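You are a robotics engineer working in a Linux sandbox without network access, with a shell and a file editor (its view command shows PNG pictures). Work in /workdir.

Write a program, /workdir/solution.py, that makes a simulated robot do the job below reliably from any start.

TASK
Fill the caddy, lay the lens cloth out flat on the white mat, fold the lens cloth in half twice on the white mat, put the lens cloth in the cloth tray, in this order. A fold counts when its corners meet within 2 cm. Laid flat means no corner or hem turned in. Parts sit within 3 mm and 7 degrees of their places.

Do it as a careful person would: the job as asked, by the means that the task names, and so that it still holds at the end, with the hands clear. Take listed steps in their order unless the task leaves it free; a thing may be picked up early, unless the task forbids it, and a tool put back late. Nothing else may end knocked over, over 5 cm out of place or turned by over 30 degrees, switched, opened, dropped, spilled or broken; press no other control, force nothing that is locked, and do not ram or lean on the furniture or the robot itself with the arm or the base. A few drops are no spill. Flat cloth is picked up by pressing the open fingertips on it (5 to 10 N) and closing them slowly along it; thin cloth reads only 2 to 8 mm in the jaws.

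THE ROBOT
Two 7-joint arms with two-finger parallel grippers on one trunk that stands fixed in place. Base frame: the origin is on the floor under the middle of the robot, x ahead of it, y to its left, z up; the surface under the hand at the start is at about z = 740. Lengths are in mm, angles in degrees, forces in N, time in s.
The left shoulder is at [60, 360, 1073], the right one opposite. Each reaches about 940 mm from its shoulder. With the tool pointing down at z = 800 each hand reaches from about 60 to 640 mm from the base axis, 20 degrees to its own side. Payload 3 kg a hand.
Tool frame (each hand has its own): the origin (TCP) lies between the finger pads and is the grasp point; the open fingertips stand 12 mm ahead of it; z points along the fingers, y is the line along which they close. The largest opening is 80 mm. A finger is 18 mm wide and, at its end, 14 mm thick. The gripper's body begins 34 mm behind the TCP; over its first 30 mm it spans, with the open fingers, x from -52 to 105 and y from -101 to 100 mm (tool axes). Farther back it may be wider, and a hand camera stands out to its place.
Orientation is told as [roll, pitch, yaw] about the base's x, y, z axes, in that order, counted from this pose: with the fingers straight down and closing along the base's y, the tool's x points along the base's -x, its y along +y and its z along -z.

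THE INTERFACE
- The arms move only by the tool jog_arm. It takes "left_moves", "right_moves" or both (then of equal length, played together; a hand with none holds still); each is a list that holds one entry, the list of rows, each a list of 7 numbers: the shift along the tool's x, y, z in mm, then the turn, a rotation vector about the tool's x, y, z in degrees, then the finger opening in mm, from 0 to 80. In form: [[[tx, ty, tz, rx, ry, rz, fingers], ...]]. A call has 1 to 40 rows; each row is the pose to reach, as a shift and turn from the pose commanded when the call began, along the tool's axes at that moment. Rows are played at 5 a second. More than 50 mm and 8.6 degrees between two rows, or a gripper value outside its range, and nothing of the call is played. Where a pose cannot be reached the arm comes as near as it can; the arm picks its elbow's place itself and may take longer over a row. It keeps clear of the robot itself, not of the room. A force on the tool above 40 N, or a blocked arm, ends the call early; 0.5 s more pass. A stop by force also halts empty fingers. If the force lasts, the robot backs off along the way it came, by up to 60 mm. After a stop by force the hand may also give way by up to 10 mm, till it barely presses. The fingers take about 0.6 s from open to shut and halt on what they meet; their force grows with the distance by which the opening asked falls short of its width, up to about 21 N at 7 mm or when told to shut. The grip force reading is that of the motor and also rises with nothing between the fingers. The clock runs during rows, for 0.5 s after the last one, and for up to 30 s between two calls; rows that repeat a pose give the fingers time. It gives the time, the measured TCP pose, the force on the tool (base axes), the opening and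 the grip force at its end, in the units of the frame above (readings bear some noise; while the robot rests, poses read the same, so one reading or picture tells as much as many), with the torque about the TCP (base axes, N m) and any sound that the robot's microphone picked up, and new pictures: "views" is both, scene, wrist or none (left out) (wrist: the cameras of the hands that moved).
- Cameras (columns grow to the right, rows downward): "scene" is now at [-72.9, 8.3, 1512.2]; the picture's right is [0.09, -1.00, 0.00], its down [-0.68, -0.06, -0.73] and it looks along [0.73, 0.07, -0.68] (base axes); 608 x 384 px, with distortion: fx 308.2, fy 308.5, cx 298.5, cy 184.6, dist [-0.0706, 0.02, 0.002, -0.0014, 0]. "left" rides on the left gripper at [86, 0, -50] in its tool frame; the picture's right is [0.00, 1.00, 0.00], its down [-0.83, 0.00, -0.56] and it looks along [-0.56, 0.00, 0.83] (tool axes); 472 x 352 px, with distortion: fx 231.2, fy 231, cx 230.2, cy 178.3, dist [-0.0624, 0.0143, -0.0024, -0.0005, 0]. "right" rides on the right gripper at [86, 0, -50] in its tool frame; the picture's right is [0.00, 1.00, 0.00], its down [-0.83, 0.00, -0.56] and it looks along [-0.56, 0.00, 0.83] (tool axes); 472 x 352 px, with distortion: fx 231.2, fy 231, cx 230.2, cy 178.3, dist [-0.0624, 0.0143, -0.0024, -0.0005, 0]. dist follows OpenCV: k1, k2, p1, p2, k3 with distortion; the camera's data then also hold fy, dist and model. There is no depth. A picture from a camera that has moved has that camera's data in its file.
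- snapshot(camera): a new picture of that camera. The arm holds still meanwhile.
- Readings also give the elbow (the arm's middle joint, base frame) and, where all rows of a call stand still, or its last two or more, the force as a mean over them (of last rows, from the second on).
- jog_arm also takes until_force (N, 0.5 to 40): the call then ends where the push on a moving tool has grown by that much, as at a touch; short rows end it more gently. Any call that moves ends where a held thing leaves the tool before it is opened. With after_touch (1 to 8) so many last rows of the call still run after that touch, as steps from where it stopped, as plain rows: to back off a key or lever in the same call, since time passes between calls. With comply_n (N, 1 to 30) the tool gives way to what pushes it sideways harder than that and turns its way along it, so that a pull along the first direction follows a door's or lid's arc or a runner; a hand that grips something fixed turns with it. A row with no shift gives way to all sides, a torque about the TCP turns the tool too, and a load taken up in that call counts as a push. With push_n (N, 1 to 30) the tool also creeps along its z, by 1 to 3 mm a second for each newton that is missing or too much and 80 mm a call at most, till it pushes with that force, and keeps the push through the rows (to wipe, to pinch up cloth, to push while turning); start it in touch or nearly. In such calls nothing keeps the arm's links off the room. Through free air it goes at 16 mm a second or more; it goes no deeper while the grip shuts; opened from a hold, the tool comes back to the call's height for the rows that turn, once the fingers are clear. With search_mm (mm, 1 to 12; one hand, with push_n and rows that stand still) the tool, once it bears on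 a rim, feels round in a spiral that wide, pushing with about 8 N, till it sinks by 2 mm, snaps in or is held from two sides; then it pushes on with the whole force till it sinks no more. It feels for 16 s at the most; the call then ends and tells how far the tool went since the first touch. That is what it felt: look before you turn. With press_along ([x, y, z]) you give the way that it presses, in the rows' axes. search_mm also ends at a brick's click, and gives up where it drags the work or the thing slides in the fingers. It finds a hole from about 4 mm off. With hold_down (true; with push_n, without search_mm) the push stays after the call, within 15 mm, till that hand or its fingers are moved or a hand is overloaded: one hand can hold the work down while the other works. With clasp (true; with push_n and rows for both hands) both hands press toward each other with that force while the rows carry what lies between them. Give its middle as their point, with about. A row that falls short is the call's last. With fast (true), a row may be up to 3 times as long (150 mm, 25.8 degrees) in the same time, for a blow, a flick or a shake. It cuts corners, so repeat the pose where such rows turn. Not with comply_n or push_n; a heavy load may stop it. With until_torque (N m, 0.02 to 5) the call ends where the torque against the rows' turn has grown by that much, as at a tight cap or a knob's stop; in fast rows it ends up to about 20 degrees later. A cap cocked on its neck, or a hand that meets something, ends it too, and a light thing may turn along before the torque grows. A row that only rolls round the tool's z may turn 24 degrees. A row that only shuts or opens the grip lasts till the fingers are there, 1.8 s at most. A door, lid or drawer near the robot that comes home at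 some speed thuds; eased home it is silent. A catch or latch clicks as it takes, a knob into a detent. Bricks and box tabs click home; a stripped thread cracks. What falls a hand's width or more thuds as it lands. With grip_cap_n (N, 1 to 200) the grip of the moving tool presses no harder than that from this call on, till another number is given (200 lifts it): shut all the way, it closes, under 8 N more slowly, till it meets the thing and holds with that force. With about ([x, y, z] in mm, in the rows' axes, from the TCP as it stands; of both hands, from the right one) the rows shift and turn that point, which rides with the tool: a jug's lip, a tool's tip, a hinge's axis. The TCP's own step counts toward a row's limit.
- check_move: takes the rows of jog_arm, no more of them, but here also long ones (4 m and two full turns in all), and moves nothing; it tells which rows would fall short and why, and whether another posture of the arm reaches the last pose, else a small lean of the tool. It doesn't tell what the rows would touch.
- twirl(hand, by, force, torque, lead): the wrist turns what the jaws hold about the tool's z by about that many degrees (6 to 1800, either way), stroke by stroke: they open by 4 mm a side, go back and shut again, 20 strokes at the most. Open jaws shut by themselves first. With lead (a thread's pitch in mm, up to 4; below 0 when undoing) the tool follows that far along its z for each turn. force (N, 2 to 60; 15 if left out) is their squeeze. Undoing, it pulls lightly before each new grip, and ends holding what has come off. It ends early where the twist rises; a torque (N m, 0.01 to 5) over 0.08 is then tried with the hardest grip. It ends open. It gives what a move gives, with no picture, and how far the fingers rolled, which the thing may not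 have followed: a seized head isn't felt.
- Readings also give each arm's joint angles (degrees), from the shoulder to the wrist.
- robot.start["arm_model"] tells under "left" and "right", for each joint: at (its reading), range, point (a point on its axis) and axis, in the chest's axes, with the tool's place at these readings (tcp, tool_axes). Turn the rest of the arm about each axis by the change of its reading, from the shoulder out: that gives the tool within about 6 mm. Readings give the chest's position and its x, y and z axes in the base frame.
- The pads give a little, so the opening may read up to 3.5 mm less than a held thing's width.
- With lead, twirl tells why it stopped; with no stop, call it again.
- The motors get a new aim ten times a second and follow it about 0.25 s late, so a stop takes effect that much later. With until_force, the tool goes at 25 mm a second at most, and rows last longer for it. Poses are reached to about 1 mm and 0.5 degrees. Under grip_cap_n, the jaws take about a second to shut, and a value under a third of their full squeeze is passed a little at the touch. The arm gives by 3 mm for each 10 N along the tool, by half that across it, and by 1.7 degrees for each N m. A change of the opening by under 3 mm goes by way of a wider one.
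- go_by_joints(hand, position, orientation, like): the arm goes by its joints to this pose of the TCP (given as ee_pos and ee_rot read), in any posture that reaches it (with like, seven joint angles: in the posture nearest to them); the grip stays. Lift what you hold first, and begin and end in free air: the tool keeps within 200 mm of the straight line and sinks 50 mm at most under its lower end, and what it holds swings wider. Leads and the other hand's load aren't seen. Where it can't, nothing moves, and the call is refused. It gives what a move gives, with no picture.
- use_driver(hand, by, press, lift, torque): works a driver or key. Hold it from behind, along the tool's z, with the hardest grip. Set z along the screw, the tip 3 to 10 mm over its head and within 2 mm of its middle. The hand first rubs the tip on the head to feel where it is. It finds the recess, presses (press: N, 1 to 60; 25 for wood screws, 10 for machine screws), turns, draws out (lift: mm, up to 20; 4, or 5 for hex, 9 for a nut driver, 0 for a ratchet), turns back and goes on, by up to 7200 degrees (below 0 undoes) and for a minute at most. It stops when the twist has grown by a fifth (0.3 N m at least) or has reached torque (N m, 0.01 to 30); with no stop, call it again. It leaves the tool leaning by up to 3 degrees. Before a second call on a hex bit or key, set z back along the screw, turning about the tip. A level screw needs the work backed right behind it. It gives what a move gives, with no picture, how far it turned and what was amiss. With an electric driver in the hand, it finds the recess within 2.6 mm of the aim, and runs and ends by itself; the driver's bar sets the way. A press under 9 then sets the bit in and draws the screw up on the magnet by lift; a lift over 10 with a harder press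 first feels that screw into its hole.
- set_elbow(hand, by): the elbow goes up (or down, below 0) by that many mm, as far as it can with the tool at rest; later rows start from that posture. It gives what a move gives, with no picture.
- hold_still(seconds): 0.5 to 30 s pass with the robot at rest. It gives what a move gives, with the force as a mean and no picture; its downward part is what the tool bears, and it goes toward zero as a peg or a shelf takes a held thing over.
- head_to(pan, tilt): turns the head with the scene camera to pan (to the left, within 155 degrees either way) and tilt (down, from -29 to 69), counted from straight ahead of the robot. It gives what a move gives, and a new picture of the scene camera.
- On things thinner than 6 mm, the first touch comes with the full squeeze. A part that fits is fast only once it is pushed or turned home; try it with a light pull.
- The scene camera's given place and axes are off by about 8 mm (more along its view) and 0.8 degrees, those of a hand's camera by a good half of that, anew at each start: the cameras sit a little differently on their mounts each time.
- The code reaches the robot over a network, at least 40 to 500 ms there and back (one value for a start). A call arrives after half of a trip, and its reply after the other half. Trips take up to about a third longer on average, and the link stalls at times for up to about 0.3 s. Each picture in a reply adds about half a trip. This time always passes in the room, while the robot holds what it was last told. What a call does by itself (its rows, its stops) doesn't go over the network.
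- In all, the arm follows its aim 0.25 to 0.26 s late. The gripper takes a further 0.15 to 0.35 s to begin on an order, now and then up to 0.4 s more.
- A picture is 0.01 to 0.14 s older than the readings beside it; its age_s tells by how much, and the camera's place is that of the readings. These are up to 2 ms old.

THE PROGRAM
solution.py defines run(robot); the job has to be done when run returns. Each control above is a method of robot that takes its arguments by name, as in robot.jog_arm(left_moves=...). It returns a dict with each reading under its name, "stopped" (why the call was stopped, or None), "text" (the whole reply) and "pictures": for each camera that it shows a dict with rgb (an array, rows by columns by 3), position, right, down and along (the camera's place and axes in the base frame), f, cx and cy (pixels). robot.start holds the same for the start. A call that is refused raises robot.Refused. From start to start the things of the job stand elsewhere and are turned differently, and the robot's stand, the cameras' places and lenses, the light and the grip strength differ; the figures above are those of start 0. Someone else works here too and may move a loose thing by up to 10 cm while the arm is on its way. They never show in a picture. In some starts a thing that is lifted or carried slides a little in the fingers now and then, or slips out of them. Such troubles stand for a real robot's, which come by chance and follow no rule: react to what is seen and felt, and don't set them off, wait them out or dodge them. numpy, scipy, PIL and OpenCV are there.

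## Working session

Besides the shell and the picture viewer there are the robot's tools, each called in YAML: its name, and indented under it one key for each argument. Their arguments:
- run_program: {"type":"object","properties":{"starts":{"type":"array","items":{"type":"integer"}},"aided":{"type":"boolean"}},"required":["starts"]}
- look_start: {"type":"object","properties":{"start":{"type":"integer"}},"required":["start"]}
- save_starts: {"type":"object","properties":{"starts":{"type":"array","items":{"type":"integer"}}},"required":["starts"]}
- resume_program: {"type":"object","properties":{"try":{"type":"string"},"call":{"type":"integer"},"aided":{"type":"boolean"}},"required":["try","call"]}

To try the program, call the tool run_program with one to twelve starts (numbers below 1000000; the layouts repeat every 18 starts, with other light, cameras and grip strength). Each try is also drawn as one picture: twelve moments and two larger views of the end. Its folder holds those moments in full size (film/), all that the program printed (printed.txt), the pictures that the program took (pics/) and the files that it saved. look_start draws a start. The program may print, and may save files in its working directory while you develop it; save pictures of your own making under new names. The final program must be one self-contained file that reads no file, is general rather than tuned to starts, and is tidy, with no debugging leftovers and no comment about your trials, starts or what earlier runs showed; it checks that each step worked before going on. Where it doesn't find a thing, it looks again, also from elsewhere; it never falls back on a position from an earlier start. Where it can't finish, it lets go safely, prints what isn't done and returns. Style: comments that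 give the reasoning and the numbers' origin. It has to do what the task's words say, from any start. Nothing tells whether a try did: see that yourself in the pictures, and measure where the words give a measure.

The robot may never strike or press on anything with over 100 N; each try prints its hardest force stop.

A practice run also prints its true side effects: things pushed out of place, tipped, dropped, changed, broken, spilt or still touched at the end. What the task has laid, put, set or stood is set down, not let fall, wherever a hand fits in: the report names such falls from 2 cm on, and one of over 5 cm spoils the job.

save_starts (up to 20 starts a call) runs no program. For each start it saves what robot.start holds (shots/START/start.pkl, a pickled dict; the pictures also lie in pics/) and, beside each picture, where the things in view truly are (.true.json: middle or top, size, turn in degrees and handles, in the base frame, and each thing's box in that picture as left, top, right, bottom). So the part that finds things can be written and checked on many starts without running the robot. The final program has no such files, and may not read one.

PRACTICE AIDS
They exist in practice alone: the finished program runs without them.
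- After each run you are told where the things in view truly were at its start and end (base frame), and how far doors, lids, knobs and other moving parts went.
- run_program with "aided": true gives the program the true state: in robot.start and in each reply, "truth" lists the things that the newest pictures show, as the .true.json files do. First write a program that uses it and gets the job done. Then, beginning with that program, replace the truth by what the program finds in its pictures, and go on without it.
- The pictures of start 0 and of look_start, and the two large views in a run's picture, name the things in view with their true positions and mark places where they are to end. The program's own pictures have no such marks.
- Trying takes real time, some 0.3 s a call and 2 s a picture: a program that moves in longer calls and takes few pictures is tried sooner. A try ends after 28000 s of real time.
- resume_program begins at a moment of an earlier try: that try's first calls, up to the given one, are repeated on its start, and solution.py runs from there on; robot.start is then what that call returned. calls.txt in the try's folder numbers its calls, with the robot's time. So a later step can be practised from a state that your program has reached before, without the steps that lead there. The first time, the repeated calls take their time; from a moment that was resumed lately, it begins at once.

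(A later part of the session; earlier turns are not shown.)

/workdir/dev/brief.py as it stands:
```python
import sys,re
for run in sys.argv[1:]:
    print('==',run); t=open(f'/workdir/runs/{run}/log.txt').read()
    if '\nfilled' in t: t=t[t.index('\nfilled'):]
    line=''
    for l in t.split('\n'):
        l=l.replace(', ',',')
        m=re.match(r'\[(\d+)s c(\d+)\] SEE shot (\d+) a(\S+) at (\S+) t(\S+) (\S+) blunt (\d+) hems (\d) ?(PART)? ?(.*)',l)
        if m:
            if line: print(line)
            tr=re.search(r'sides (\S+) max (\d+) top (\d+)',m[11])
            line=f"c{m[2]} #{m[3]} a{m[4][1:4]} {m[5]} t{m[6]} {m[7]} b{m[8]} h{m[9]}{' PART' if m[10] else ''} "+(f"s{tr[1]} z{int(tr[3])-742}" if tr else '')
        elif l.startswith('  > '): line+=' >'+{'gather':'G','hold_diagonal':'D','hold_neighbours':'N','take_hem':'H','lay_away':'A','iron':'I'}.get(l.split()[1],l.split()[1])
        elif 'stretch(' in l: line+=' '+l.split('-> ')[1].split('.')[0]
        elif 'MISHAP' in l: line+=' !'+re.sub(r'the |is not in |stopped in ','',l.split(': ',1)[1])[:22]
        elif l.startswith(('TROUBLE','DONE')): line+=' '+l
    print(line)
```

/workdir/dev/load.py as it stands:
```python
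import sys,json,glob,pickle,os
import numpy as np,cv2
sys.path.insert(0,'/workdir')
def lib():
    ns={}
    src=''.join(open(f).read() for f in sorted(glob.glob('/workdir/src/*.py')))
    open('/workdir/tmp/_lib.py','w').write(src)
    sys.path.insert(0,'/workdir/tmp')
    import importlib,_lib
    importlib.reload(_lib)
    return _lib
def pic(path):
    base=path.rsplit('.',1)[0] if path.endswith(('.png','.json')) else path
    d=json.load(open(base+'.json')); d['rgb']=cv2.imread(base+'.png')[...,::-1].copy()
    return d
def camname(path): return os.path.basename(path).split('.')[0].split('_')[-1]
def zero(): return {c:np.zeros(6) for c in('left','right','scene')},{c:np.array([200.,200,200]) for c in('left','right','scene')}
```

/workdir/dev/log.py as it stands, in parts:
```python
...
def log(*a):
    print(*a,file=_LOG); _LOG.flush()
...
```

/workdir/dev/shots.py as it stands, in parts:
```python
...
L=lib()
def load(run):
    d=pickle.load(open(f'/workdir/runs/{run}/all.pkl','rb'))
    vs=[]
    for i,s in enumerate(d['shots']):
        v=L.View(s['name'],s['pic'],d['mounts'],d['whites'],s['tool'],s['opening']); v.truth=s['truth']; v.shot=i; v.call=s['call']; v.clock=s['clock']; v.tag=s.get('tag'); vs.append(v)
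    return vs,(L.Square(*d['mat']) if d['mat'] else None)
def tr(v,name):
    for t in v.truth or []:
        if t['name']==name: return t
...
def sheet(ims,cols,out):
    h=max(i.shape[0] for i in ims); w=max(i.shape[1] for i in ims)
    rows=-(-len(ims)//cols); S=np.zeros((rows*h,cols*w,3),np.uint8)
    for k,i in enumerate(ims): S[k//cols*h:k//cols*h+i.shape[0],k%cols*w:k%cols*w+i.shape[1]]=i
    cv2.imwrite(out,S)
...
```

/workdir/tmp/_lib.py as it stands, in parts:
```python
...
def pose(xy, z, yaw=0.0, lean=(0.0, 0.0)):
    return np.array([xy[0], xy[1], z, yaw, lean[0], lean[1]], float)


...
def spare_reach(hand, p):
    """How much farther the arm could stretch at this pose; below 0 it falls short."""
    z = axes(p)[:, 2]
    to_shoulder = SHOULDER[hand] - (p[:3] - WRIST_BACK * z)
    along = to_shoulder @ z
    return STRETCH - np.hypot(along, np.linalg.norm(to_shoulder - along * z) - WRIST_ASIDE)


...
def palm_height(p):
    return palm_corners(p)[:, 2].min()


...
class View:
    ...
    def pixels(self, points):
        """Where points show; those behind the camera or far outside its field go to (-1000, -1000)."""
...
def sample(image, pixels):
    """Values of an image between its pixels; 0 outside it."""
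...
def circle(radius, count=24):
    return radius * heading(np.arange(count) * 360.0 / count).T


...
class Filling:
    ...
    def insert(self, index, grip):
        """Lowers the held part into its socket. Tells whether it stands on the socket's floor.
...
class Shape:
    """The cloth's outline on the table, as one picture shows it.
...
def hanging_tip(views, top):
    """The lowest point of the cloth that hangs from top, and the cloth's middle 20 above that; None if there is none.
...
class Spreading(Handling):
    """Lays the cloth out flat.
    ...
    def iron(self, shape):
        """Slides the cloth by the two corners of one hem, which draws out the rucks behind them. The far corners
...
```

```bash
cd /workdir && for s in 3 6 16; do python3 dev/brief.py 070_start$s | cut -c1-130 | awk '!/did not get/ || !seen++' | head -24; done
```

```text
== 070_start3
c86 #33 a.30 [569,-99] t38 [151,209] b64 h0 s[159,83,68,138] z47 >G >D !hanging cloth's tip wa
c104 #37 a.17 [683,177] t-13 [129,157] b66 h0 s[95,77,130,77] z66 >G >D 355 >N 230
c145 #45 a.73 [628,142] t-8 [225,281] b26 h2 s[276,171,270,173] z10 >H >A
c155 #46 a.80 [697,144] t-0 [259,272] b15 h3 s[269,234,274,199] z25 >I !hands did not get to t
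c195 #51 a.80 [696,143] t-1 [257,274] b17 h3 s[269,234,274,199] z24 >H >A
c205 #52 a.74 [714,149] t-8 [245,276] b43 h1 s[256,215,275,187] z31 >G >D 372 >N 248
c246 #60 a.74 [638,155] t-1 [228,277] b29 h2 s[175,273,159,266] z14 >H !row 10 (right hand): h
c255 #62 a.74 [635,153] t-4 [224,281] b32 h2 s[170,273,159,268] z11 >H !cloth fingers [0.0,1.5
c262 #63 a.73 [637,152] t-3 [223,281] b35 h2 s[172,271,150,265] z15 >G >D !hanging cloth's tip wa
c291 #70 a.22 [733,11] t-11 [211,128] b73 h0 s[143,103,164,62] z59 >G >D !cloth fingers [0.0,3.2
c311 #74 a.22 [712,158] t36 [133,179] b51 h0 s[124,148,87,41] z67 >G >D !hanging cloth's tip wa
== 070_start6
c86 #33 a.18 [601,-93] t-45 [197,109] b61 h0 s[87,88,54,166] z58 >G !row 18 (right hand): h
c95 #35 a.18 [613,-99] t36 [109,218] b57 h0 s[84,108,56,176] z37 >G >D !hanging cloth's tip wa
c111 #38 a.18 [671,205] t14 [119,191] b75 h0 s[86,93,35,151] z53 >G >D !hanging cloth's tip wa
c127 #41 a.18 [663,186] t-11 [122,160] b38 h0 s[95,74,54,157] z56 >G >D !hanging cloth's tip wa
c143 #44 a.18 [673,177] t-4 [156,136] b71 h0 s[76,69,121,122] z57 >G >D !hanging cloth's tip wa
c159 #47 a.19 [658,189] t9 [150,136] b44 h0 s[138,76,105,56] z57 >G >D !hanging cloth's tip wa
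c175 #50 a.17 [678,176] t-36 [137,154] b57 h0 s[86,77,95,83] z59 >G >D 310 389 >N 230
c228 #61 a.75 [637,151] t-8 [238,289] b39 h2 s[214,273,184,254] z18 >H >A
c238 #62 a.78 [699,128] t4 [249,283] b44 h2 s[201,264,221,267] z30 >H !cloth fingers [0.1,2.0
c245 #63 a.73 [691,127] t5 [239,276] b37 h2 s[208,264,224,263] z29 >G >D 381 >N 236
c287 #71 a.71 [623,148] t-9 [224,275] b21 h2 s[174,267,140,276] z12 >H !cloth fingers [0.0,2.2
c296 #73 a.68 [627,148] t-11 [210,283] b24 h2 s[154,265,136,271] z16 >H >A
c306 #74 a.85 [706,141] t0 [250,288] b18 h2 s[202,274,220,268] z26 >I
c314 #75 a.81 [715,152] t2 [244,277] b12 h2 s[200,273,208,266] z11 >I
c322 #76 a.79 [734,169] t2 [237,278] b19 h2 s[187,274,201,252] z15 >G >D 358 >N 235
c364 #84 a.77 [645,136] t5 [239,278] b41 h1 s[207,245,171,274] z31 >H >A
c374 #85 a.81 [697,153] t-5 [249,290] b32 h2 s[236,267,198,268] z31 >I
c382 #86 a.81 [695,147] t-2 [253,278] b26 h3 s[248,267,204,265] z29 >I !hands did not get to t
c390 #87 a.81 [697,149] t-3 [254,276] b23 h2 s[248,267,205,265] z29 >I
c414 #90 a.81 [699,145] t-3 [252,273] b42 h1 s[247,269,200,258] z28 >H >A
c424 #91 a.65 [645,142] t-4 [206,277] b22 h2 s[91,258,123,269] z24 >G >D 371 >N !cloth is out of reach 
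c464 #100 a.30 [861,-36] t-17 [165,213] b77 h0 s[86,204,183,76] z69 >G !cloth is out of reach 
c468 #101 a.29 [858,-37] t-19 [163,212] b73 h0 s[86,204,183,76] z69 >G !cloth is out of reach 
== 070_start16
c87 #33 a.32 [595,-215] t35 [152,218] b73 h0 s[192,117,42,199] z55 >G >D !hanging cloth's tip wa
c105 #37 a.19 [694,83] t29 [178,125] b62 h0 s[125,44,70,76] z60 >G >D 261 !cloth fingers [2.0,0.0
c148 #47 a.22 [701,24] t-22 [203,121] b53 h0 s[100,34,60,99] z59 >G >D 385 >N 254
c189 #55 a.76 [636,57] t-3 [224,285] b24 h2 s[173,272,172,269] z13 >H >A
c199 #56 a.85 [732,26] t2 [270,282] b36 h2 s[263,241,223,272] z29 >H >A
c209 #57 a.71 [740,39] t3 [236,276] b38 h1 s[177,236,212,274] z29 >G >D 359 >N 252
c251 #65 a.69 [617,48] t-4 [216,291] b33 h2 s[274,169,266,137] z12 >H >A
c261 #66 a.80 [724,32] t-2 [247,284] b24 h2 s[252,222,271,211] z34 >I
c267 #67 a.84 [715,34] t0 [260,282] b32 h3 s[249,227,276,232] z29 >I
c273 #68 a.90 [688,67] t-1 [287,272] b27 h3 s[238,262,269,269] z15 >I
c281 #69 a.93 [696,71] t-1 [280,274] b28 h2 s[248,274,277,258] z10 >I
c289 #70 a.94 [709,74] t-2 [282,276] b24 h2 s[255,276,278,259] z6 >I
c295 #71 a.95 [680,79] t-1 [286,278] b19 h4 s[263,276,276,274] z15 >H !row 11 (left hand): he
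c302 #72 a.93 [680,77] t1 [272,281] b14 h4 s[272,263,277,268] z10 >I !row 13 (right hand): f
c311 #73 a.95 [699,86] t-5 [278,280] b11 h4 s[274,271,277,276] z8 >I
c319 #74 a.95 [706,88] t-5 [281,279] b13 h4 s[274,276,276,273] z6 >I
c325 #75 a.96 [678,86] t-1 [280,277] b12 h4 s[276,277,277,276] z5 >I
c333 #76 a.96 [695,90] t-3 [280,279] b11 h4 s[277,276,278,277] z5 >I
c341 #77 a.96 [707,92] t-4 [280,280] b12 h4 s[276,277,278,276] z5 >G >D !hanging cloth's tip wa
c357 #80 a.25 [770,77] t-12 [160,159] b58 h0 s[55,113,113,52] z63 >G >D 351 >N 231
c399 #88 a.73 [606,53] t-3 [255,278] b59 h2 s[255,262,158,252] z22 >H >A
c409 #89 a.80 [719,40] t4 [257,274] b28 h2 s[207,260,242,259] z34 >I
c415 #90 a.90 [684,63] t-3 [283,272] b24 h4 s[243,256,271,266] z22 >I
```

```bash
cd /workdir && for s in 1 13; do python3 dev/brief.py 070_start$s | cut -c1-130 | awk '!/did not get/ || !seen++' | head -27; done
```

```text
== 070_start1
c90 #33 a.31 [585,-507] t-41 [237,145] b88 h0 s[206,100,75,201] z46 >G >D !cloth fingers [0.0,3.1
c110 #37 a.17 [723,-224] t-33 [106,203] b69 h0 s[112,100,102,101] z58 >G >D !cloth fingers [0.0,4.3
c130 #41 a.16 [710,-227] t-45 [142,129] b47 h0 s[80,101,103,92] z63 >G >D 329 374 >N 237
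c183 #52 a.73 [629,-225] t-0 [226,287] b36 h2 s[254,176,258,159] z27 >H >A
c193 #53 a.81 [637,-212] t2 [249,286] b28 h2 s[270,222,260,220] z34 >I !row 14 (right hand): f
c202 #54 a.83 [656,-209] t-3 [264,279] b49 h3 s[277,240,252,211] z32 >I !row 15 (right hand): f
c211 #55 a.82 [677,-209] t-4 [254,278] b42 h2 s[276,221,260,195] z28 >I !row 13 (right hand): f
c220 #56 a.76 [695,-214] t-6 [236,280] b36 h2 s[275,198,258,167] z22 >H >A
c230 #57 a.77 [649,-221] t0 [228,280] b20 h2 s[271,166,272,169] z11 >G >D !cloth fingers [2.0,0.1
c261 #64 a.22 [752,-252] t9 [170,141] b56 h0 s[28,67,75,97] z62 >G >D 333 !cloth fingers [0.0,1.8
c304 #74 a.21 [722,-184] t31 [179,123] b56 h0 s[28,46,55,91] z63 >G >D !hanging cloth's tip wa
c333 #81 a.15 [698,-84] t-30 [126,141] b81 h0 s[18,43,107,84] z71 >G >D !hanging cloth's tip wa
c362 #88 a.31 [695,-43] t-19 [146,247] b98 h0 s[68,52,154,120] z68 >G >D !cloth fingers [0.1,3.0
c383 #92 a.21 [699,-190] t29 [156,137] b32 h0 s[94,44,69,51] z77 >G >D !hanging cloth's tip wa
c412 #99 a.27 [711,-90] t30 [204,160] b96 h0 s[40,60,59,42] z68 >G >D !cloth fingers [0.0,3.1
c432 #103 a.27 [675,-222] t-41 [155,172] b50 h0 s[68,103,148,63] z50 >G >D !hanging cloth's tip wa
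c461 #110 a.32 [669,-44] t-27 [217,165] b87 h0 s[80,156,136,88] z48 >G >D !cloth fingers [0.0,2.0
c481 #114 a.17 [705,-220] t0 [136,166] b66 h0 s[83,71,78,42] z65 >G >D !cloth fingers [2.3,0.4
c514 #122 a.20 [652,-111] t31 [168,133] b45 h0 s[49,71,77,109] z65 >G >D !hanging cloth's tip wa
c543 #129 a.26 [673,-67] t-11 [187,170] b82 h0 s[107,69,98,81] z68 >G >D !hanging cloth's tip wa
c573 #136 a.26 [693,-59] t-3 [183,158] b83 h0 s[73,122,129,68] z69 >G >D !hanging cloth's tip wa
c591 #140 a.19 [705,-230] t3 [136,161] b68 h0 s[25,123,115,67] z62 >G >D !cloth fingers [0.0,3.4
c612 #144 a.19 [691,-219] t0 [124,168] b72 h0 s[15,59,74,62] z59 >G >D 374 >N 260
c653 #152 a.69 [625,-235] t2 [226,284] b33 h1 s[177,246,127,264] z16 >G >D 380 >N !hands did not get to t
c691 #161 a.44 [655,-132] t-4 [183,386] b162 h1 s[231,183,211,271] z28 >H >A
c701 #162 a.72 [665,-222] t-3 [241,280] b51 h1 s[204,249,173,243] z40 >H >A
== 070_start13
c89 #34 a.28 [549,-60] t-45 [218,159] b102 h0 s[205,77,85,202] z50 >G >D 356 >N 233
c130 #42 a.68 [633,216] t8 [233,262] b46 h1 s[236,241,145,254] z34 >H >A
c140 #43 a.80 [663,174] t2 [247,282] b21 h2 s[226,270,199,259] z34 >I !row 12 (left hand): fo
c149 #44 a.79 [669,181] t5 [256,274] b33 h3 s[213,274,199,256] z28 >I !row 17 (left hand): fo
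c158 #45 a.75 [670,183] t8 [244,275] b33 h1 s[206,274,206,243] z28 >I
c166 #46 a.74 [701,197] t2 [238,269] b30 h1 s[175,269,204,253] z25 >H >A
c176 #47 a.75 [672,193] t0 [238,276] b22 h2 s[169,268,171,272] z24 >G >D 361 >N 234
c217 #55 a.74 [640,204] t7 [227,289] b31 h1 s[150,269,207,264] z26 >H >A
c227 #56 a.81 [667,181] t0 [260,276] b20 h3 s[200,250,248,270] z28 >I
c235 #57 a.79 [670,181] t-2 [259,273] b38 h2 s[203,250,248,270] z21 >H >A
c245 #58 a.69 [670,200] t-0 [211,275] b23 h2 s[136,267,149,259] z31 >G >D !cloth fingers [3.7,0.1
c265 #62 a.20 [702,233] t2 [131,177] b58 h0 s[30,126,60,168] z66 >G >D 284 365 >N 249
c318 #73 a.74 [637,206] t11 [268,271] b68 h2 s[271,181,242,244] z31 >G >D !cloth fingers [2.1,0.0
c338 #77 a.23 [708,266] t11 [156,152] b58 h0 s[127,85,43,41] z52 >G >D !cloth fingers [3.2,0.1
c358 #81 a.19 [712,249] t-26 [141,149] b58 h0 s[163,92,31,90] z58 >G >D 400 >N 250
c399 #89 a.72 [639,213] t0 [220,304] b54 h1 s[153,256,186,264] z17 >H !row 15 (right hand): h
c406 #90 a.70 [629,212] t-1 [215,302] b53 h1 s[149,257,172,260] z15 >H !cloth fingers [3.5,0.2
c415 #92 a.66 [620,214] t0 [214,298] b62 h0 s[142,256,169,252] z34 >G >D !cloth fingers [0.3,1.6
c448 #99 a.22 [703,255] t-25 [225,137] b91 h0 s[154,68,129,204] z52 >G >D !cloth fingers [3.2,0.1
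c468 #103 a.16 [705,234] t-45 [166,111] b51 h0 s[160,21,89,130] z62 >G >D !hanging cloth's tip wa
c486 #107 a.15 [676,243] t-3 [118,155] b67 h0 s[48,54,117,101] z65 >G >D !cloth fingers [5.5,0.1
c506 #111 a.15 [679,223] t6 [115,133] b31 h0 s[30,50,128,90] z60 >G >D !cloth fingers [6.1,0.1
c526 #115 a.15 [675,255] t0 [104,144] b26 h0 s[49,62,119,56] z62 >G >D !cloth fingers [7.4,0.0
c546 #119 a.13 [682,247] t0 [102,144] b38 h0 s[53,46,106,66] z64 >G >D 340 >N 203
c587 #127 a.37 [575,243] t-33 [166,339] b133 h0 s[183,129,253,226] z25 >G >D 358 >N !hands did not get to t
```

```bash
cd /workdir && grep -h ' off \|!! ' runs/070_start0/log.txt | sed 's/, /,/g' | cut -c1-200 | sed -n '5,12p'; echo; grep -h ' off ' runs/070_start3/log.txt runs/070_start6/log.txt runs/070_start14/log.txt runs/070_start1/log.txt | sed 's/, /,/g' | awk '{k=$3 $4} !s[k]++' | head -24 | cut -c1-150; python3 dev/shots.py tmp/a.png 5 0.7 070_start6:36,37,39,40,42,43 070_start3:34,35,36 070_start16:34,35,36 070_start1:34,35,36
```

```text
   c284 off right [797,-14,796,202,20,8] [0,-1,12,0,0,0] [163,-98,-92,67,-109,65,-146]
   c285 off left [793,223,762,-171,6,1] [0,0,22,0,0,0] [-3,56,18,78,-24,42,-147]
   c285 off right [797,-14,763,202,20,8] [-1,-2,36,0,0,0] [163,-99,-93,68,-109,64,-146]
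   c293 off left [793,224,762,-171,6,1] [0,0,16,0,0,0] [-2,56,16,78,-23,42,-148]
   c293 off right [797,-14,763,202,20,8] [-3,-3,33,0,0,0] [163,-98,-94,68,-108,64,-146]
   c300 off right [798,-14,796,202,20,8] [-2,-2,13,0,0,0] [163,-98,-92,68,-109,65,-146]
   c301 off left [794,224,762,-171,6,1] [0,0,23,0,0,0] [-1,56,15,78,-22,42,-148]
   c301 off right [798,-14,763,202,20,8] [-3,-2,37,0,0,0] [163,-99,-93,67,-109,64,-146]

   c157 off right [785,37,797,209,31,18] [-1,-2,12,0,0,0] [163,-98,-98,72,-117,48,-142]
   c158 off left [802,259,761,-164,0,0] [0,-1,23,0,0,0] [-10,62,27,70,-30,54,-142]
   c158 off right [785,37,764,209,31,18] [-2,-2,39,0,0,0] [163,-99,-98,71,-117,48,-142]
   c165 off right [783,37,797,209,31,18] [-2,0,10,0,0,0] [163,-98,-98,72,-117,48,-141]
   c166 off left [800,259,761,-164,0,0] [1,-2,23,0,0,0] [-10,61,26,70,-29,54,-142]
   c166 off right [783,37,764,209,31,18] [-3,-1,36,0,0,0] [163,-99,-99,72,-117,47,-141]
   c173 off right [785,40,797,210,33,19] [-1,-1,10,0,0,0] [163,-98,-99,72,-118,46,-141]
   c174 off left [799,251,761,-90,0,-2] [0,-1,22,0,0,0] [-5,59,19,72,-19,51,-73]
   c174 off right [785,40,764,210,33,19] [-3,-2,36,0,0,0] [163,-99,-99,72,-118,45,-141]
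   c182 off right [783,40,764,210,33,19] [-1,-2,34,0,0,0] [163,-98,-100,72,-119,45,-140]
   c189 off right [783,40,797,210,33,19] [0,0,14,0,0,0] [163,-98,-98,72,-118,46,-141]
   c190 off left [801,259,761,-164,0,0] [0,0,21,0,0,0] [-9,61,24,70,-26,53,-144]
   c278 off right [680,70,1200,90,9,6] [0,-80,-17,0,-5,2] [163,-54,-93,65,-53,92,-38]
   c278 off left [658,299,980,-50,39,-46] [12,6,94,-23,-22,21] [-23,4,24,118,33,44,-94]
   c302 off left [685,-8,1010,-50,39,-46] [-28,35,2,0,0,0] [-20,31,57,106,126,0,-156]
   c324 off right [680,-39,1120,90,0,10] [-29,97,-144,-26,26,36] [163,-69,-96,89,96,-32,-164]
   c324 off left [680,179,1120,-90,0,-10] [1,-86,73,0,0,9] [-119,-33,122,68,29,92,-80]
   c337 off right [460,-220,1030,20,0,0] [141,204,-13,33,20,35] [163,-41,-117,90,151,-32,-186]
   c337 off left [627,180,1030,0,0,0] [-159,326,16,0,0,0] [-140,32,124,140,-29,62,3]
   c339 off right [460,-340,1030,20,0,0] [131,305,-13,31,19,33] [164,-36,-123,92,162,-32,-193]
   c339 off left [606,60,1030,0,0,0] [-126,406,15,0,0,0] [-137,30,126,140,-27,61,7]
   c341 off right [460,-360,1030,20,0,0] [127,319,-13,30,19,32] [163,-34,-123,93,162,-32,-192]
   c341 off left [582,40,1030,0,0,0] [-91,385,13,0,0,0] [-133,28,128,140,-25,60,12]
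   c343 off left [460,392,1030,-20,0,0] [28,27,12,18,0,0] [-134,28,129,141,-25,60,10]
```

View /workdir/tmp/a.png

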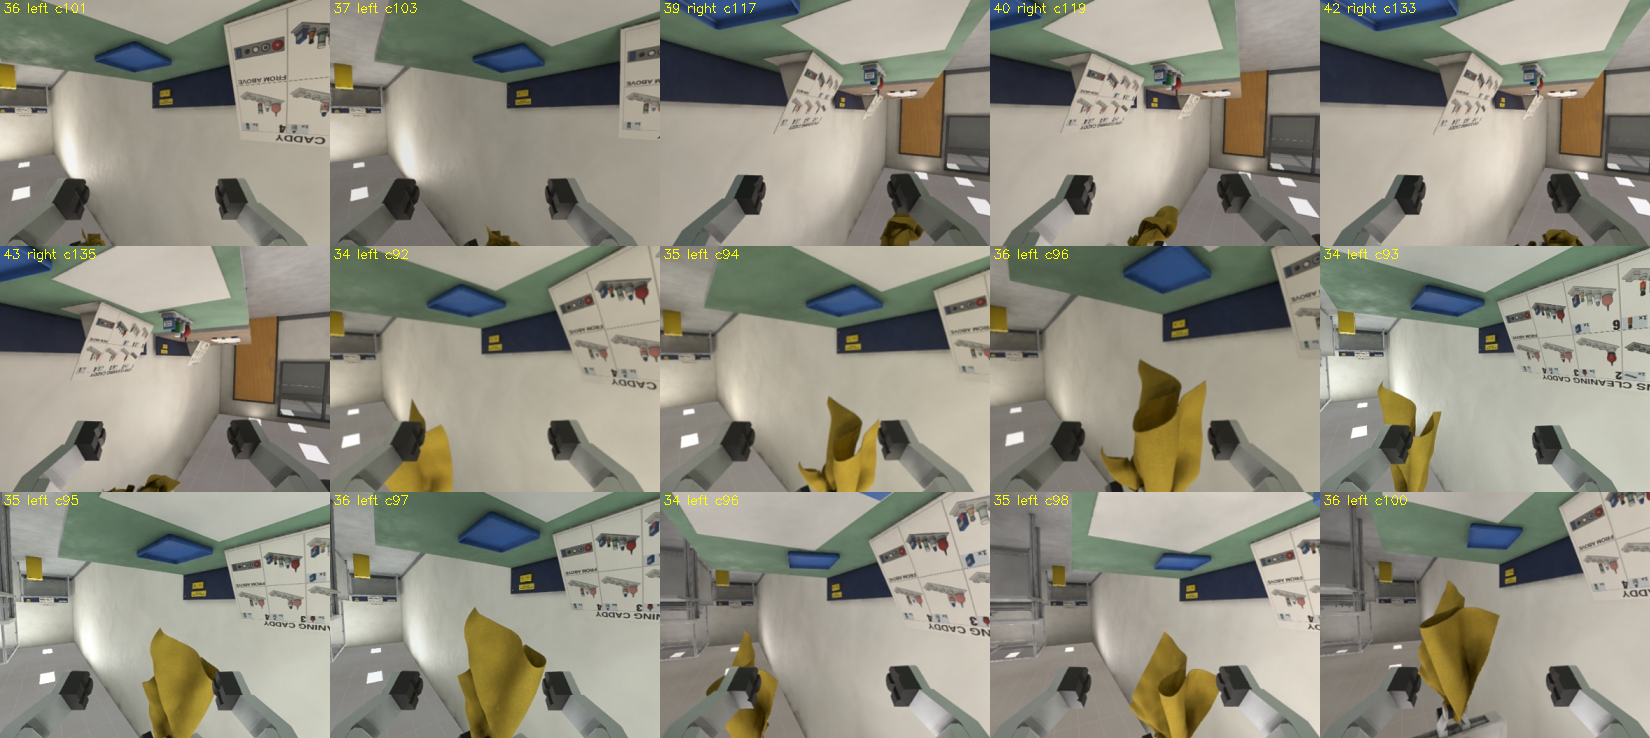

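```bash
cd /workdir && cat dev/shots.py | head -30; head -5 runs/070_start3/calls.txt | cut -c1-250; cat src/20_view.py | sed -n '1,110p'
```

```text
import sys; sys.path.insert(0,'/workdir/dev')
from load import *
L=lib()
def load(run):
    d=pickle.load(open(f'/workdir/runs/{run}/all.pkl','rb'))
    vs=[]
    for i,s in enumerate(d['shots']):
        v=L.View(s['name'],s['pic'],d['mounts'],d['whites'],s['tool'],s['opening']); v.truth=s['truth']; v.shot=i; v.call=s['call']; v.clock=s['clock']; v.tag=s.get('tag'); vs.append(v)
    return vs,(L.Square(*d['mat']) if d['mat'] else None)
def tr(v,name):
    for t in v.truth or []:
        if t['name']==name: return t
def img(v,scale=1,label=None):
    im=np.clip(v.raw,0,255).astype(np.uint8)[...,::-1].copy()
    if scale!=1: im=cv2.resize(im,None,fx=scale,fy=scale,interpolation=cv2.INTER_CUBIC if scale>1 else cv2.INTER_AREA)
    cv2.putText(im,label or f'{v.shot} {v.name} c{v.call}',(3,12),0,0.42,(0,255,255),1)
    return im
def dots(im,px,scale,col=(0,0,255),r=1):
    for p in np.reshape(px,(-1,2)): cv2.circle(im,(int(round((p[0]+.5)*scale-.5)),int(round((p[1]+.5)*scale-.5))),r,col,-1)
def sheet(ims,cols,out):
    h=max(i.shape[0] for i in ims); w=max(i.shape[1] for i in ims)
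    rows=-(-len(ims)//cols); S=np.zeros((rows*h,cols*w,3),np.uint8)
    for k,i in enumerate(ims): S[k//cols*h:k//cols*h+i.shape[0],k%cols*w:k%cols*w+i.shape[1]]=i
    cv2.imwrite(out,S)
if __name__=='__main__':
    out,cols,scale=sys.argv[1],int(sys.argv[2]),float(sys.argv[3]); ims=[]
    for a in sys.argv[4:]:
        run,ids=a.split(':'); vs,_=load(run)
        for t in ids.split(','):
            r=range(int(t.split('-')[0]),min(int(t.split('-')[1])+1,len(vs))) if '-' in t[1:] else [int(t)]
1 3.9 s jog_arm
2 4.0 s snapshot
3 9.0 s jog_arm
4 9.1 s snapshot
5 9.2 s snapshot

# ------------------------------------------------------------------------------------------- pictures

TABLE = 740.0           # the task's figure for the work surface
MAT_TOP = TABLE + 2.0
HAND_CAMERA = np.array([86.0, 0.0, -50.0])      # the task's figures, in the tool's axes

# Hue, its tolerance, least and most saturation, least and most brightness, with the mat as white. The hues were
# read from pictures of the things; they stay within 3 degrees under all lights.
COLOURS = {
    "red": (3, 12, 0.45, 1, 0.15, 9), "orange": (29, 8, 0.55, 1, 0.2, 9), "yellow": (47, 9, 0.42, 1, 0.16, 9),
    "green": (136, 20, 0.27, 1, 0.14, 0.7), "blue": (218, 12, 0.42, 1, 0.22, 9), "dark": (0, 180, 0, 1, 0.01, 0.3),
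    "white": (0, 180, 0, 0.14, 0.4, 9), "grey": (0, 180, 0, 0.11, 0.2, 9), "table": (138, 40, 0.12, 0.4, 0.2, 9),
}


def is_colour(rgb, name):
    hsv = cv2.cvtColor(np.ascontiguousarray(rgb, np.float32).reshape(-1, 1, 3), cv2.COLOR_RGB2HSV)
    hue, saturation, brightness = np.moveaxis(hsv.reshape(np.shape(rgb)), -1, 0)
    middle, tolerance, pale, rich, dim, bright = COLOURS[name]
    return ((abs(wrap(hue - middle)) <= tolerance) & (pale <= saturation) & (saturation <= rich)
            & (dim <= brightness) & (brightness <= bright))


class View:
    """A picture with its camera. mounts[name] is that camera's true place on its mount: a shift and a turn
    in the camera's own axes, found by calibrate(). whites[name] is how that camera shows the white mat."""

    def __init__(self, name, picture, mounts, whites, tool=None, opening=80.0):
        self.name, self.mounts, self.whites = name, mounts, whites
        self.tool, self.opening, self.masks = tool, opening, {}
        self.raw = np.asarray(picture["rgb"], np.float32)
        self.size = self.raw.shape[1::-1]
        self.given_place = np.array(picture["position"], float)
        # A hand camera's place is told with a standing error of up to 1 mm, which the resting tool's reading lacks.
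        if tool is not None and dist(tool[:3] + axes(tool) @ HAND_CAMERA, self.given_place) < 2.5:
            self.given_place = tool[:3] + axes(tool) @ HAND_CAMERA
        given = np.array([picture["right"], picture["down"], picture["along"]], float).T
        self.given_axes = Rotation.from_matrix(given).as_matrix()
        self.focal = np.array([picture["f"], picture.get("fy", picture["f"])], float)
        self.centre = np.array([picture["cx"], picture["cy"]], float)
        self.lens = np.array(picture.get("dist", np.zeros(5)), float)

    @property
    def place(self):
        return self.given_place + self.given_axes @ self.mounts[self.name][:3]

    @property
    def axes(self):
        return self.given_axes @ Rotation.from_rotvec(self.mounts[self.name][3:], degrees=True).as_matrix()

    @property
    def rgb(self):
        """Colours with the mat's white as 1, which takes out the camera's cast and brightness."""
        return self.raw / self.whites[self.name]

    def mask(self, colour):
        """1 where the picture has that colour. "clear" is where the hand's own fingers hide nothing."""
        if colour not in self.masks:
            found = self._clear() if colour == "clear" else is_colour(self.rgb, colour)
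            self.masks[colour] = found.astype(np.float32)
        return self.masks[colour]

    def _clear(self):
        clear = np.zeros(self.raw.shape[:2], np.uint8)
        clear[2:-2, 2:-2] = 1
        for sign, (near, far) in itertools.product((-1, 1), zip(FINGER, FINGER[1:])) if self.tool is not None else ():
            block = [(x, sign * (self.opening / 2 + y), z) for z, half, inner, outer in (near, far)
                     for x in (-half - 1, half + 1) for y in (inner - 1, outer + 1)]
            corners = self.pixels(self.tool[:3] + np.array(block) @ axes(self.tool).T)
            cv2.fillConvexPoly(clear, cv2.convexHull(np.round(corners[corners[:, 0] > -999]).astype(np.int32)), 0)
        return clear

    def pixels(self, points):
        """Where points show; those behind the camera or far outside its field go to (-1000, -1000)."""
        q = (np.asarray(points, float) - self.place) @ self.axes
        x, y = (q[..., i] / np.maximum(q[..., 2], 1e-3) for i in (0, 1))
        r2 = x * x + y * y
        seen = (q[..., 2] > 1) & (r2 < 3.0)
        x, y, r2 = x * seen, y * seen, r2 * seen
        k1, k2, p1, p2, k3 = self.lens
        gain = 1 + r2 * (k1 + r2 * (k2 + r2 * k3))
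        bent = np.stack([x * gain + 2 * p1 * x * y + p2 * (r2 + 2 * x * x),
                         y * gain + 2 * p2 * x * y + p1 * (r2 + 2 * y * y)], -1)
        return np.where(seen[..., None], bent * self.focal + self.centre, -1000.0)

    def rays(self, pixels):
        pixels = np.asarray(pixels, float)
        flat = cv2.undistortPointsIter(((pixels - self.centre) / self.focal).reshape(-1, 1, 2), np.eye(3), self.lens,
                                       None, None, (cv2.TERM_CRITERIA_COUNT, 20, 0)).reshape(-1, 2)
        return (np.c_[flat, np.ones(len(flat))] @ self.axes.T).reshape(pixels.shape[:-1] + (3,))

    def on_plane(self, pixels, z):
        rays = self.rays(pixels)
        return self.place + rays * ((z - self.place[2]) / rays[..., 2:])

    def inside(self, pixels, margin=1.0):
        return np.all((pixels >= margin) & (pixels <= np.array(self.size) - 1 - margin), -1)


def sample(image, pixels):
    """Values of an image between its pixels; 0 outside it."""
    flat = np.asarray(pixels, np.float32).reshape(-1, 2)
    width = 1000        # OpenCV takes maps of under 32767 rows and columns
    padded = np.zeros(((len(flat) // width + 1) * width, 2), np.float32)
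    padded[:len(flat)] = flat
    out = cv2.remap(np.asarray(image, np.float32), padded.reshape(-1, width, 2), None, cv2.INTER_LINEAR)
    return out.reshape((-1,) + image.shape[2:])[:len(flat)].reshape(np.shape(pixels)[:-1] + image.shape[2:])
```

```bash
cd /workdir && cat > dev/t_tip.py <<'E'
import sys; sys.path.insert(0,'/workdir/dev')
from shots import *
import re
for run in sys.argv[1:]:
    vs,mat=load(run); log=open(f'/workdir/runs/{run}/log.txt').read()
    mis={int(m[1]):m[2][:18] for m in re.finditer(r'MISHAP c(\d+) in hold_diagonal: the (.*)',log)}
    groups=[]
    for v in vs[30:]:
        if v.tool is not None and 52<np.linalg.norm(v.tool[4:])<68:
            if groups and groups[-1][-1].shot==v.shot-1 and groups[-1][-1].name==v.name and v.call-groups[-1][-1].call<=2: groups[-1].append(v)
            else: groups.append([v])
    spot=np.array([mat.middle[0]-60,np.clip(0,mat.middle[1]-130,mat.middle[1]+50)]); top=L.pose(spot,1200)
    print(run)
    for g in groups[:int(os.environ.get('N',14))]:
        r=L.hanging_tip(g,top); t=tr(g[-1],'lens cloth'); c=np.array(t['own_corners']) if t else np.zeros((4,3)); c=c[np.argsort(c[:,2])]
        m=[x for k,x in mis.items() if 0<=k-g[-1].call<=3]
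        print(' ',g[0].shot,len(g),g[0].name[0],'tip',r and r[0].round().astype(int).tolist(),'grip',r and (r[1]-r[0]).round().astype(int).tolist(),'true',c[0].astype(int).tolist(),c[1:,2].astype(int).tolist(),m)
E
sed -i 's/^import sys; sys.path/import sys,os; sys.path/' dev/t_tip.py; N=13 python3 dev/t_tip.py 070_start1 070_start3 070_start16 | sed 's/, /,/g'
```

```text
070_start1
  34 3 l tip [680,-155,980] grip [0,6,17] true [680,-162,977] [1032,1127,1183] ['cloth is not in th']
  38 3 l tip [631,-63,1016] grip [8,-19,18] true [723,-200,1023] [1070,1178,1197] ['cloth is not in th']
  42 3 l tip [680,-164,1085] grip [6,6,17] true [672,-182,1071] [1112,1197,1218] []
  45 3 r tip [705,-187,930] grip [-5,7,17] true [698,-194,925] [1009,1090,1178] []
  48 3 l tip [686,-69,875] grip [3,-12,19] true [686,-57,872] [956,1002,1182] []
  58 3 l tip [672,-180,875] grip [-6,-3,18] true [677,-177,870] [950,1002,1179] []
  61 3 r tip [726,-143,857] grip [-4,6,18] true [722,-156,846] [947,968,1193] ['cloth is not in th']
  65 3 l tip [629,-163,1049] grip [4,-2,18] true [635,-167,1042] [1063,1093,1159] []
  69 2 r tip [727,-123,794] grip [-9,-1,18] true [722,-125,789] [887,922,1099] []
  71 3 l tip [647,-123,917] grip [4,2,18] true [642,-114,912] [978,1067,1148] ['cloth is not in th']
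  75 3 l tip [659,-165,992] grip [6,2,17] true [665,-162,989] [1048,1073,1192] []
  79 1 r tip None grip None true [624,-96,785] [855,935,1062] ["hanging cloth's ti"]
  82 3 l tip [668,-137,1073] grip [2,1,17] true [669,-138,1069] [1093,1170,1192] []
070_start3
  34 3 l tip [596,175,1004] grip [10,6,18] true [678,56,999] [1023,1126,1182] ["hanging cloth's ti"]
  38 3 r tip [649,65,1025] grip [1,4,18] true [656,66,1019] [1128,1130,1182] []
  41 3 l tip [707,128,896] grip [2,-4,18] true [706,133,889] [962,1038,1180] []
  53 3 r tip [648,121,957] grip [-2,0,17] true [650,121,953] [984,1082,1162] []
  56 3 l tip [637,71,881] grip [8,-1,18] true [630,79,874] [964,1023,1161] []
  64 3 r tip [609,72,902] grip [10,-3,18] true [604,64,896] [960,1015,1169] []
  68 1 l tip None grip None true [638,-4,859] [952,1008,1151] ["hanging cloth's ti"]
  71 3 l tip [677,-11,992] grip [7,4,17] true [678,-27,988] [1036,1075,1116] ['cloth is not in th']
  75 3 r tip [649,79,942] grip [-1,3,18] true [651,81,937] [986,1049,1173] []
  79 1 l tip None grip None true [655,148,743] [853,893,991] ["hanging cloth's ti"]
070_start16
  34 3 l tip [578,130,965] grip [5,2,17] true [649,3,964] [1036,1105,1206] ["hanging cloth's ti"]
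  38 3 r tip [641,-15,1067] grip [4,-3,17] true [708,-6,1068] [1085,1102,1179] []
  42 2 l tip [563,116,941] grip [11,0,17] true [623,-20,943] [959,1148,1172] []
  44 3 r tip [645,-57,914] grip [-1,1,18] true [647,-62,910] [991,1018,1184] ['cloth is not in th']
  48 3 l tip [654,-45,968] grip [-8,-1,18] true [653,-43,964] [1056,1078,1195] []
  51 3 r tip [644,-7,866] grip [2,5,18] true [635,-23,863] [947,1002,1180] []
  58 3 l tip [676,12,968] grip [3,-1,18] true [671,4,950] [1034,1064,1176] []
  62 2 r tip [728,62,881] grip [-7,7,18] true [668,-21,877] [952,1014,1166] []
  79 1 r tip None grip None true [726,99,873] [940,988,1148] ["hanging cloth's ti"]
  81 3 l tip [694,42,968] grip [-2,-3,18] true [679,35,982] [1003,1154,1187] []
  85 2 r tip [686,0,888] grip [7,-4,17] true [681,-3,885] [968,1042,1177] []
  102 1 r tip None grip None true [721,74,872] [939,985,1158] ["hanging cloth's ti"]
```

```bash
cd /workdir && cat > dev/tops.py <<'E'
# top-down rectified crops with the true corners: tops.py cols RUN:ids ...
import sys; sys.path.insert(0,'/workdir/dev')
from shots import *
cols=int(sys.argv[1]); ims=[]
for a in sys.argv[2:]:
    run,ids=a.split(':'); vs,mat=load(run)
    for i in ids.split(','):
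        v=vs[int(i)]; t=tr(v,'lens cloth'); c=np.array(t['own_corners']) if t else None
        mid=c[:,:2].mean(0) if t else mat.middle; n=280; k=1.45
        yy,xx=np.meshgrid(mid[1]+k*(n/2-np.arange(n)),mid[0]+k*(n/2-np.arange(n)))
        px=v.pixels(np.stack([xx,yy,np.full_like(xx,745)],-1)); im=np.clip(L.sample(v.rgb*215,px),0,255).astype(np.uint8)[...,::-1].copy()
        if t:
            for q in c:
                p=(int(n/2-(q[1]-mid[1])/k),int(n/2-(q[0]-mid[0])/k)); cv2.circle(im,p,3,(0,0,255),-1); cv2.putText(im,str(int(q[2]-742)),(p[0]+4,p[1]),0,.35,(255,0,0),1)
        cv2.putText(im,f'{run[-7:]} #{i} c{v.call}',(3,12),0,0.42,(0,0,0),1); ims.append(im)
sheet(ims,cols,'/workdir/tmp/a.png')
E
python3 dev/tops.py 6 070_start3:45,46,60 070_start16:55,56,65,66,67,68,88,89,90 070_start0:62,99,100,101 070_start14:50,52,63,64,86,87 070_start6:61,62
```

```text
(no output)
```

View /workdir/tmp/a.png

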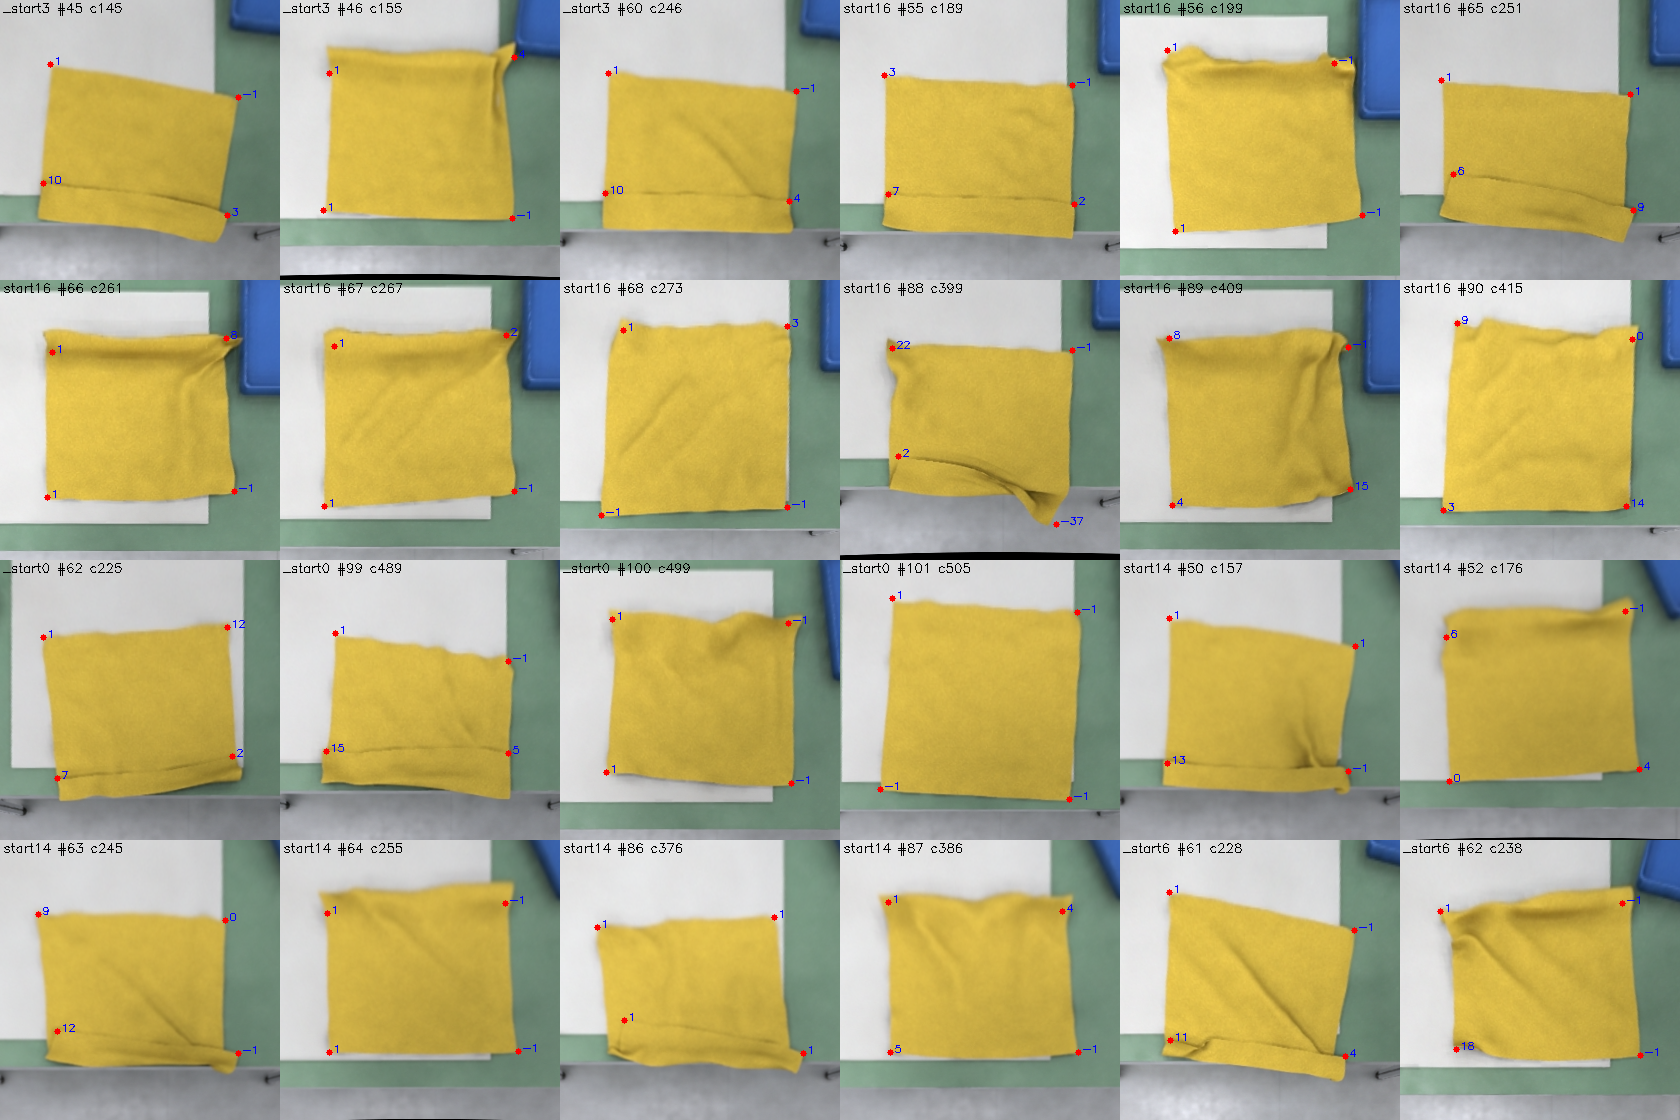

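```bash
cd /workdir && grep -h -m2 '!! ' runs/070_start0/log.txt runs/070_start3/log.txt | cut -c1-420; grep -h -B3 '!! .*40 N' runs/070_start0/log.txt | grep -v 'MOVED\|SEE\|!!' | head; python3 - <<'E'
import sys; sys.path.insert(0,'/workdir/dev')
from shots import *
import pickle
vs,mat=load('070_start0')
class B: pass
b=B(); b.mat=mat; b.obstacles=pickle.load(open('runs/070_start0/bench.pkl','rb'))['obstacles']; b.arms=None
S=L.Spreading(b)
def drag(st,en,force=4):
    for h in st: print(' ',h,st[h].round(),'->',en[h][:3].round(),'spare',round(L.spare_reach(h,en[h])),'palm',round(L.palm_height(en[h])))
S.drag=drag
for i in (62,65,66,68,100,101,102,103,104):
    print(i); S.iron(L.Shape(vs[i]))
E
python3 -c "
import pickle
d=pickle.load(open('/workdir/shots/0/start.pkl','rb'))
for j in d['arm_model']['right']['joints']: print(j)
print({k:v for k,v in d['arm_model']['right'].items() if k!='joints'})"
```

```text
[488s c229] !! jog_arm stopped: stopped in row 13 (left hand): the force on the tool passed its limit at 40 N (the readings are from after the stop); the commanded pose is now the measured one
[512s c238] !! jog_arm stopped: stopped in row 12 (right hand): the force on the tool passed its limit at 40 N (the readings are from after the stop); the commanded pose is now the measured one
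[583s c249] !! jog_arm stopped: stopped in row 10 (right hand): the held thing left the tool; the commanded pose is now the measured one
  > iron c225
--
  > iron c234
--
  > iron c243
--
  > iron c252
62
  left [ 749.  205.  757. -171.    6.    1.] -> [852. 202. 757.] spare 9 palm 785
  right [763. -27. 758. 202.  19.   8.] -> [844. -39. 758.] spare 9 palm 773
65
  left [ 811.  203.  757. -171.    6.    1.] -> [852. 202. 757.] spare 9 palm 785
  right [793. -31. 758. 202.  19.   8.] -> [844. -39. 758.] spare 9 palm 773
66
  left [ 829.  206.  757. -171.    6.    1.] -> [852. 202. 757.] spare 9 palm 785
  right [804. -25. 758. 202.  19.   8.] -> [844. -39. 758.] spare 9 palm 773
68
  left [637. 226. 756. -90.   0.   0.] -> [547. 196. 756.] spare 279 palm 790
  right [608.  -4. 756.  90.   0.   0.] -> [552. -41. 756.] spare 209 palm 790
100
  left [625. 151. 756. -90.   0.   0.] -> [557. 201. 756.] spare 272 palm 790
  right [612. -84. 756.  90.   0.   0.] -> [547. -36. 756.] spare 210 palm 790
101
  left [ 821.  179.  757. -171.    6.    1.] -> [852. 202. 757.] spare 9 palm 785
  right [803. -60. 758. 202.  20.   8.] -> [848. -39. 758.] spare 10 palm 771
102
  left [ 827.  180.  757. -171.    6.    1.] -> [852. 202. 757.] spare 9 palm 785
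  right [805. -59. 758. 202.  20.   8.] -> [848. -39. 758.] spare 10 palm 771
103
  left [587. 199. 756. -90.   0.   0.] -> [534. 201. 756.] spare 293 palm 790
  right [571. -40. 756.  90.   0.   0.] -> [534. -41. 756.] spare 223 palm 790
104
  left [ 812.  187.  757. -171.    6.    1.] -> [852. 202. 757.] spare 9 palm 785
  right [798. -48. 758. 202.  20.   8.] -> [848. -39. 758.] spare 10 palm 771Traceback (most recent call last):
  File "<string>", line 4, in <module>
    for j in d['arm_model']['right']['joints']: print(j)
             ~~~~~~~~~~~~~~~~~~~~~~~^^^^^^^^^^
KeyError: 'joints'
```

```bash
cd /workdir && grep -h -A1 '> take_hem' runs/070_start*/log.txt | grep pinch | sed 's/, /,/g' | awk '{print}' | grep 'w0\.' | head -12; echo; grep -h -A1 '> take_hem' runs/070_start*/log.txt | grep pinch | sed 's/, /,/g' | grep -v 'w0\.' | shuf -n 6 --random-source=runs/070_start0/log.txt;  grep -h -A2 '> take_hem' runs/070_start*/log.txt | grep -c pinch; python3 -c "
import pickle
d=pickle.load(open('/workdir/shots/0/start.pkl','rb'))
m=d['arm_model']['right']
print(m)" | cut -c1-1300
```

```text
  c272 pinch l [668,222,756,-96,0,0] w0.1 r [644,-8,756,84,0,0] w0.0
  c409 pinch l [581,314,756,-94,0,0] w3.5 r [564,88,756,86,0,0] w0.2
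  c448 pinch l [807,188,756,-94,0,-2] w2.1 r [791,-18,757,86,1,8] w0.0
  c258 pinch l [709,267,756,-97,0,0] w0.0 r [681,42,756,83,0,0] w1.5
  c241 pinch l [646,236,756,-93,0,0] w0.1 r [636,6,754,87,0,0] w2.0
  c290 pinch l [705,255,756,-103,0,0] w0.0 r [658,27,755,78,0,0] w2.2

  c417 pinch l [634,261,756,-94,0,0] w2.0 r [613,39,756,85,0,0] w10.4
  c238 pinch l [599,297,756,-95,0,0] w2.3 r [580,70,755,86,0,0] w2.3
  c492 pinch l [708,163,756,-97,0,0] w2.9 r [683,-44,756,83,0,0] w2.2
  c133 pinch l [686,333,756,-81,0,0] w2.6 r [718,136,758,99,-3,22] w2.1
  c704 pinch l [717,-119,758,-86,1,-10] w3.2 r [735,-349,756,95,0,0] w3.0
  c421 pinch l [758,153,756,-86,1,0] w2.8 r [776,-75,756,94,1,0] w2.3
42
{'at': [22.2, 2.99, 4.59, 119.65, -0.29, 57.36, 26.93], 'range': [[-164.0, 164.0], [-99.0, 99.0], [-164.0, 164.0], [6.0, 174.0], [-164.0, 164.0], [-33.0, 179.0], [-209.0, 119.0]], 'point': [[60.0, -360.0, 0.0], [60.0, -360.0, 0.0], [75.3, -353.8, 315.6], [148.8, -316.6, 311.3], [477.0, -150.4, 173.7], [477.0, -150.4, 173.7], [555.4, -110.5, 66.7]], 'axis': [[0.0, 0.0, 1.0], [-0.3778, 0.9259, 0.0], [0.0483, 0.0197, 0.9986], [-0.4505, 0.8928, 0.0042], [0.7508, 0.3814, -0.5393], [-0.4529, 0.8916, 0.0], [0.0001, 0.0, -1.0]], 'slides': [False, False, False, False, False, False, False], 'tcp': [555.4, -110.5, -33.3], 'tool_axes': [[-1.0, 0.0, -0.0001], [0.0, 1.0, 0.0], [0.0001, 0.0, -1.0]]}
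```

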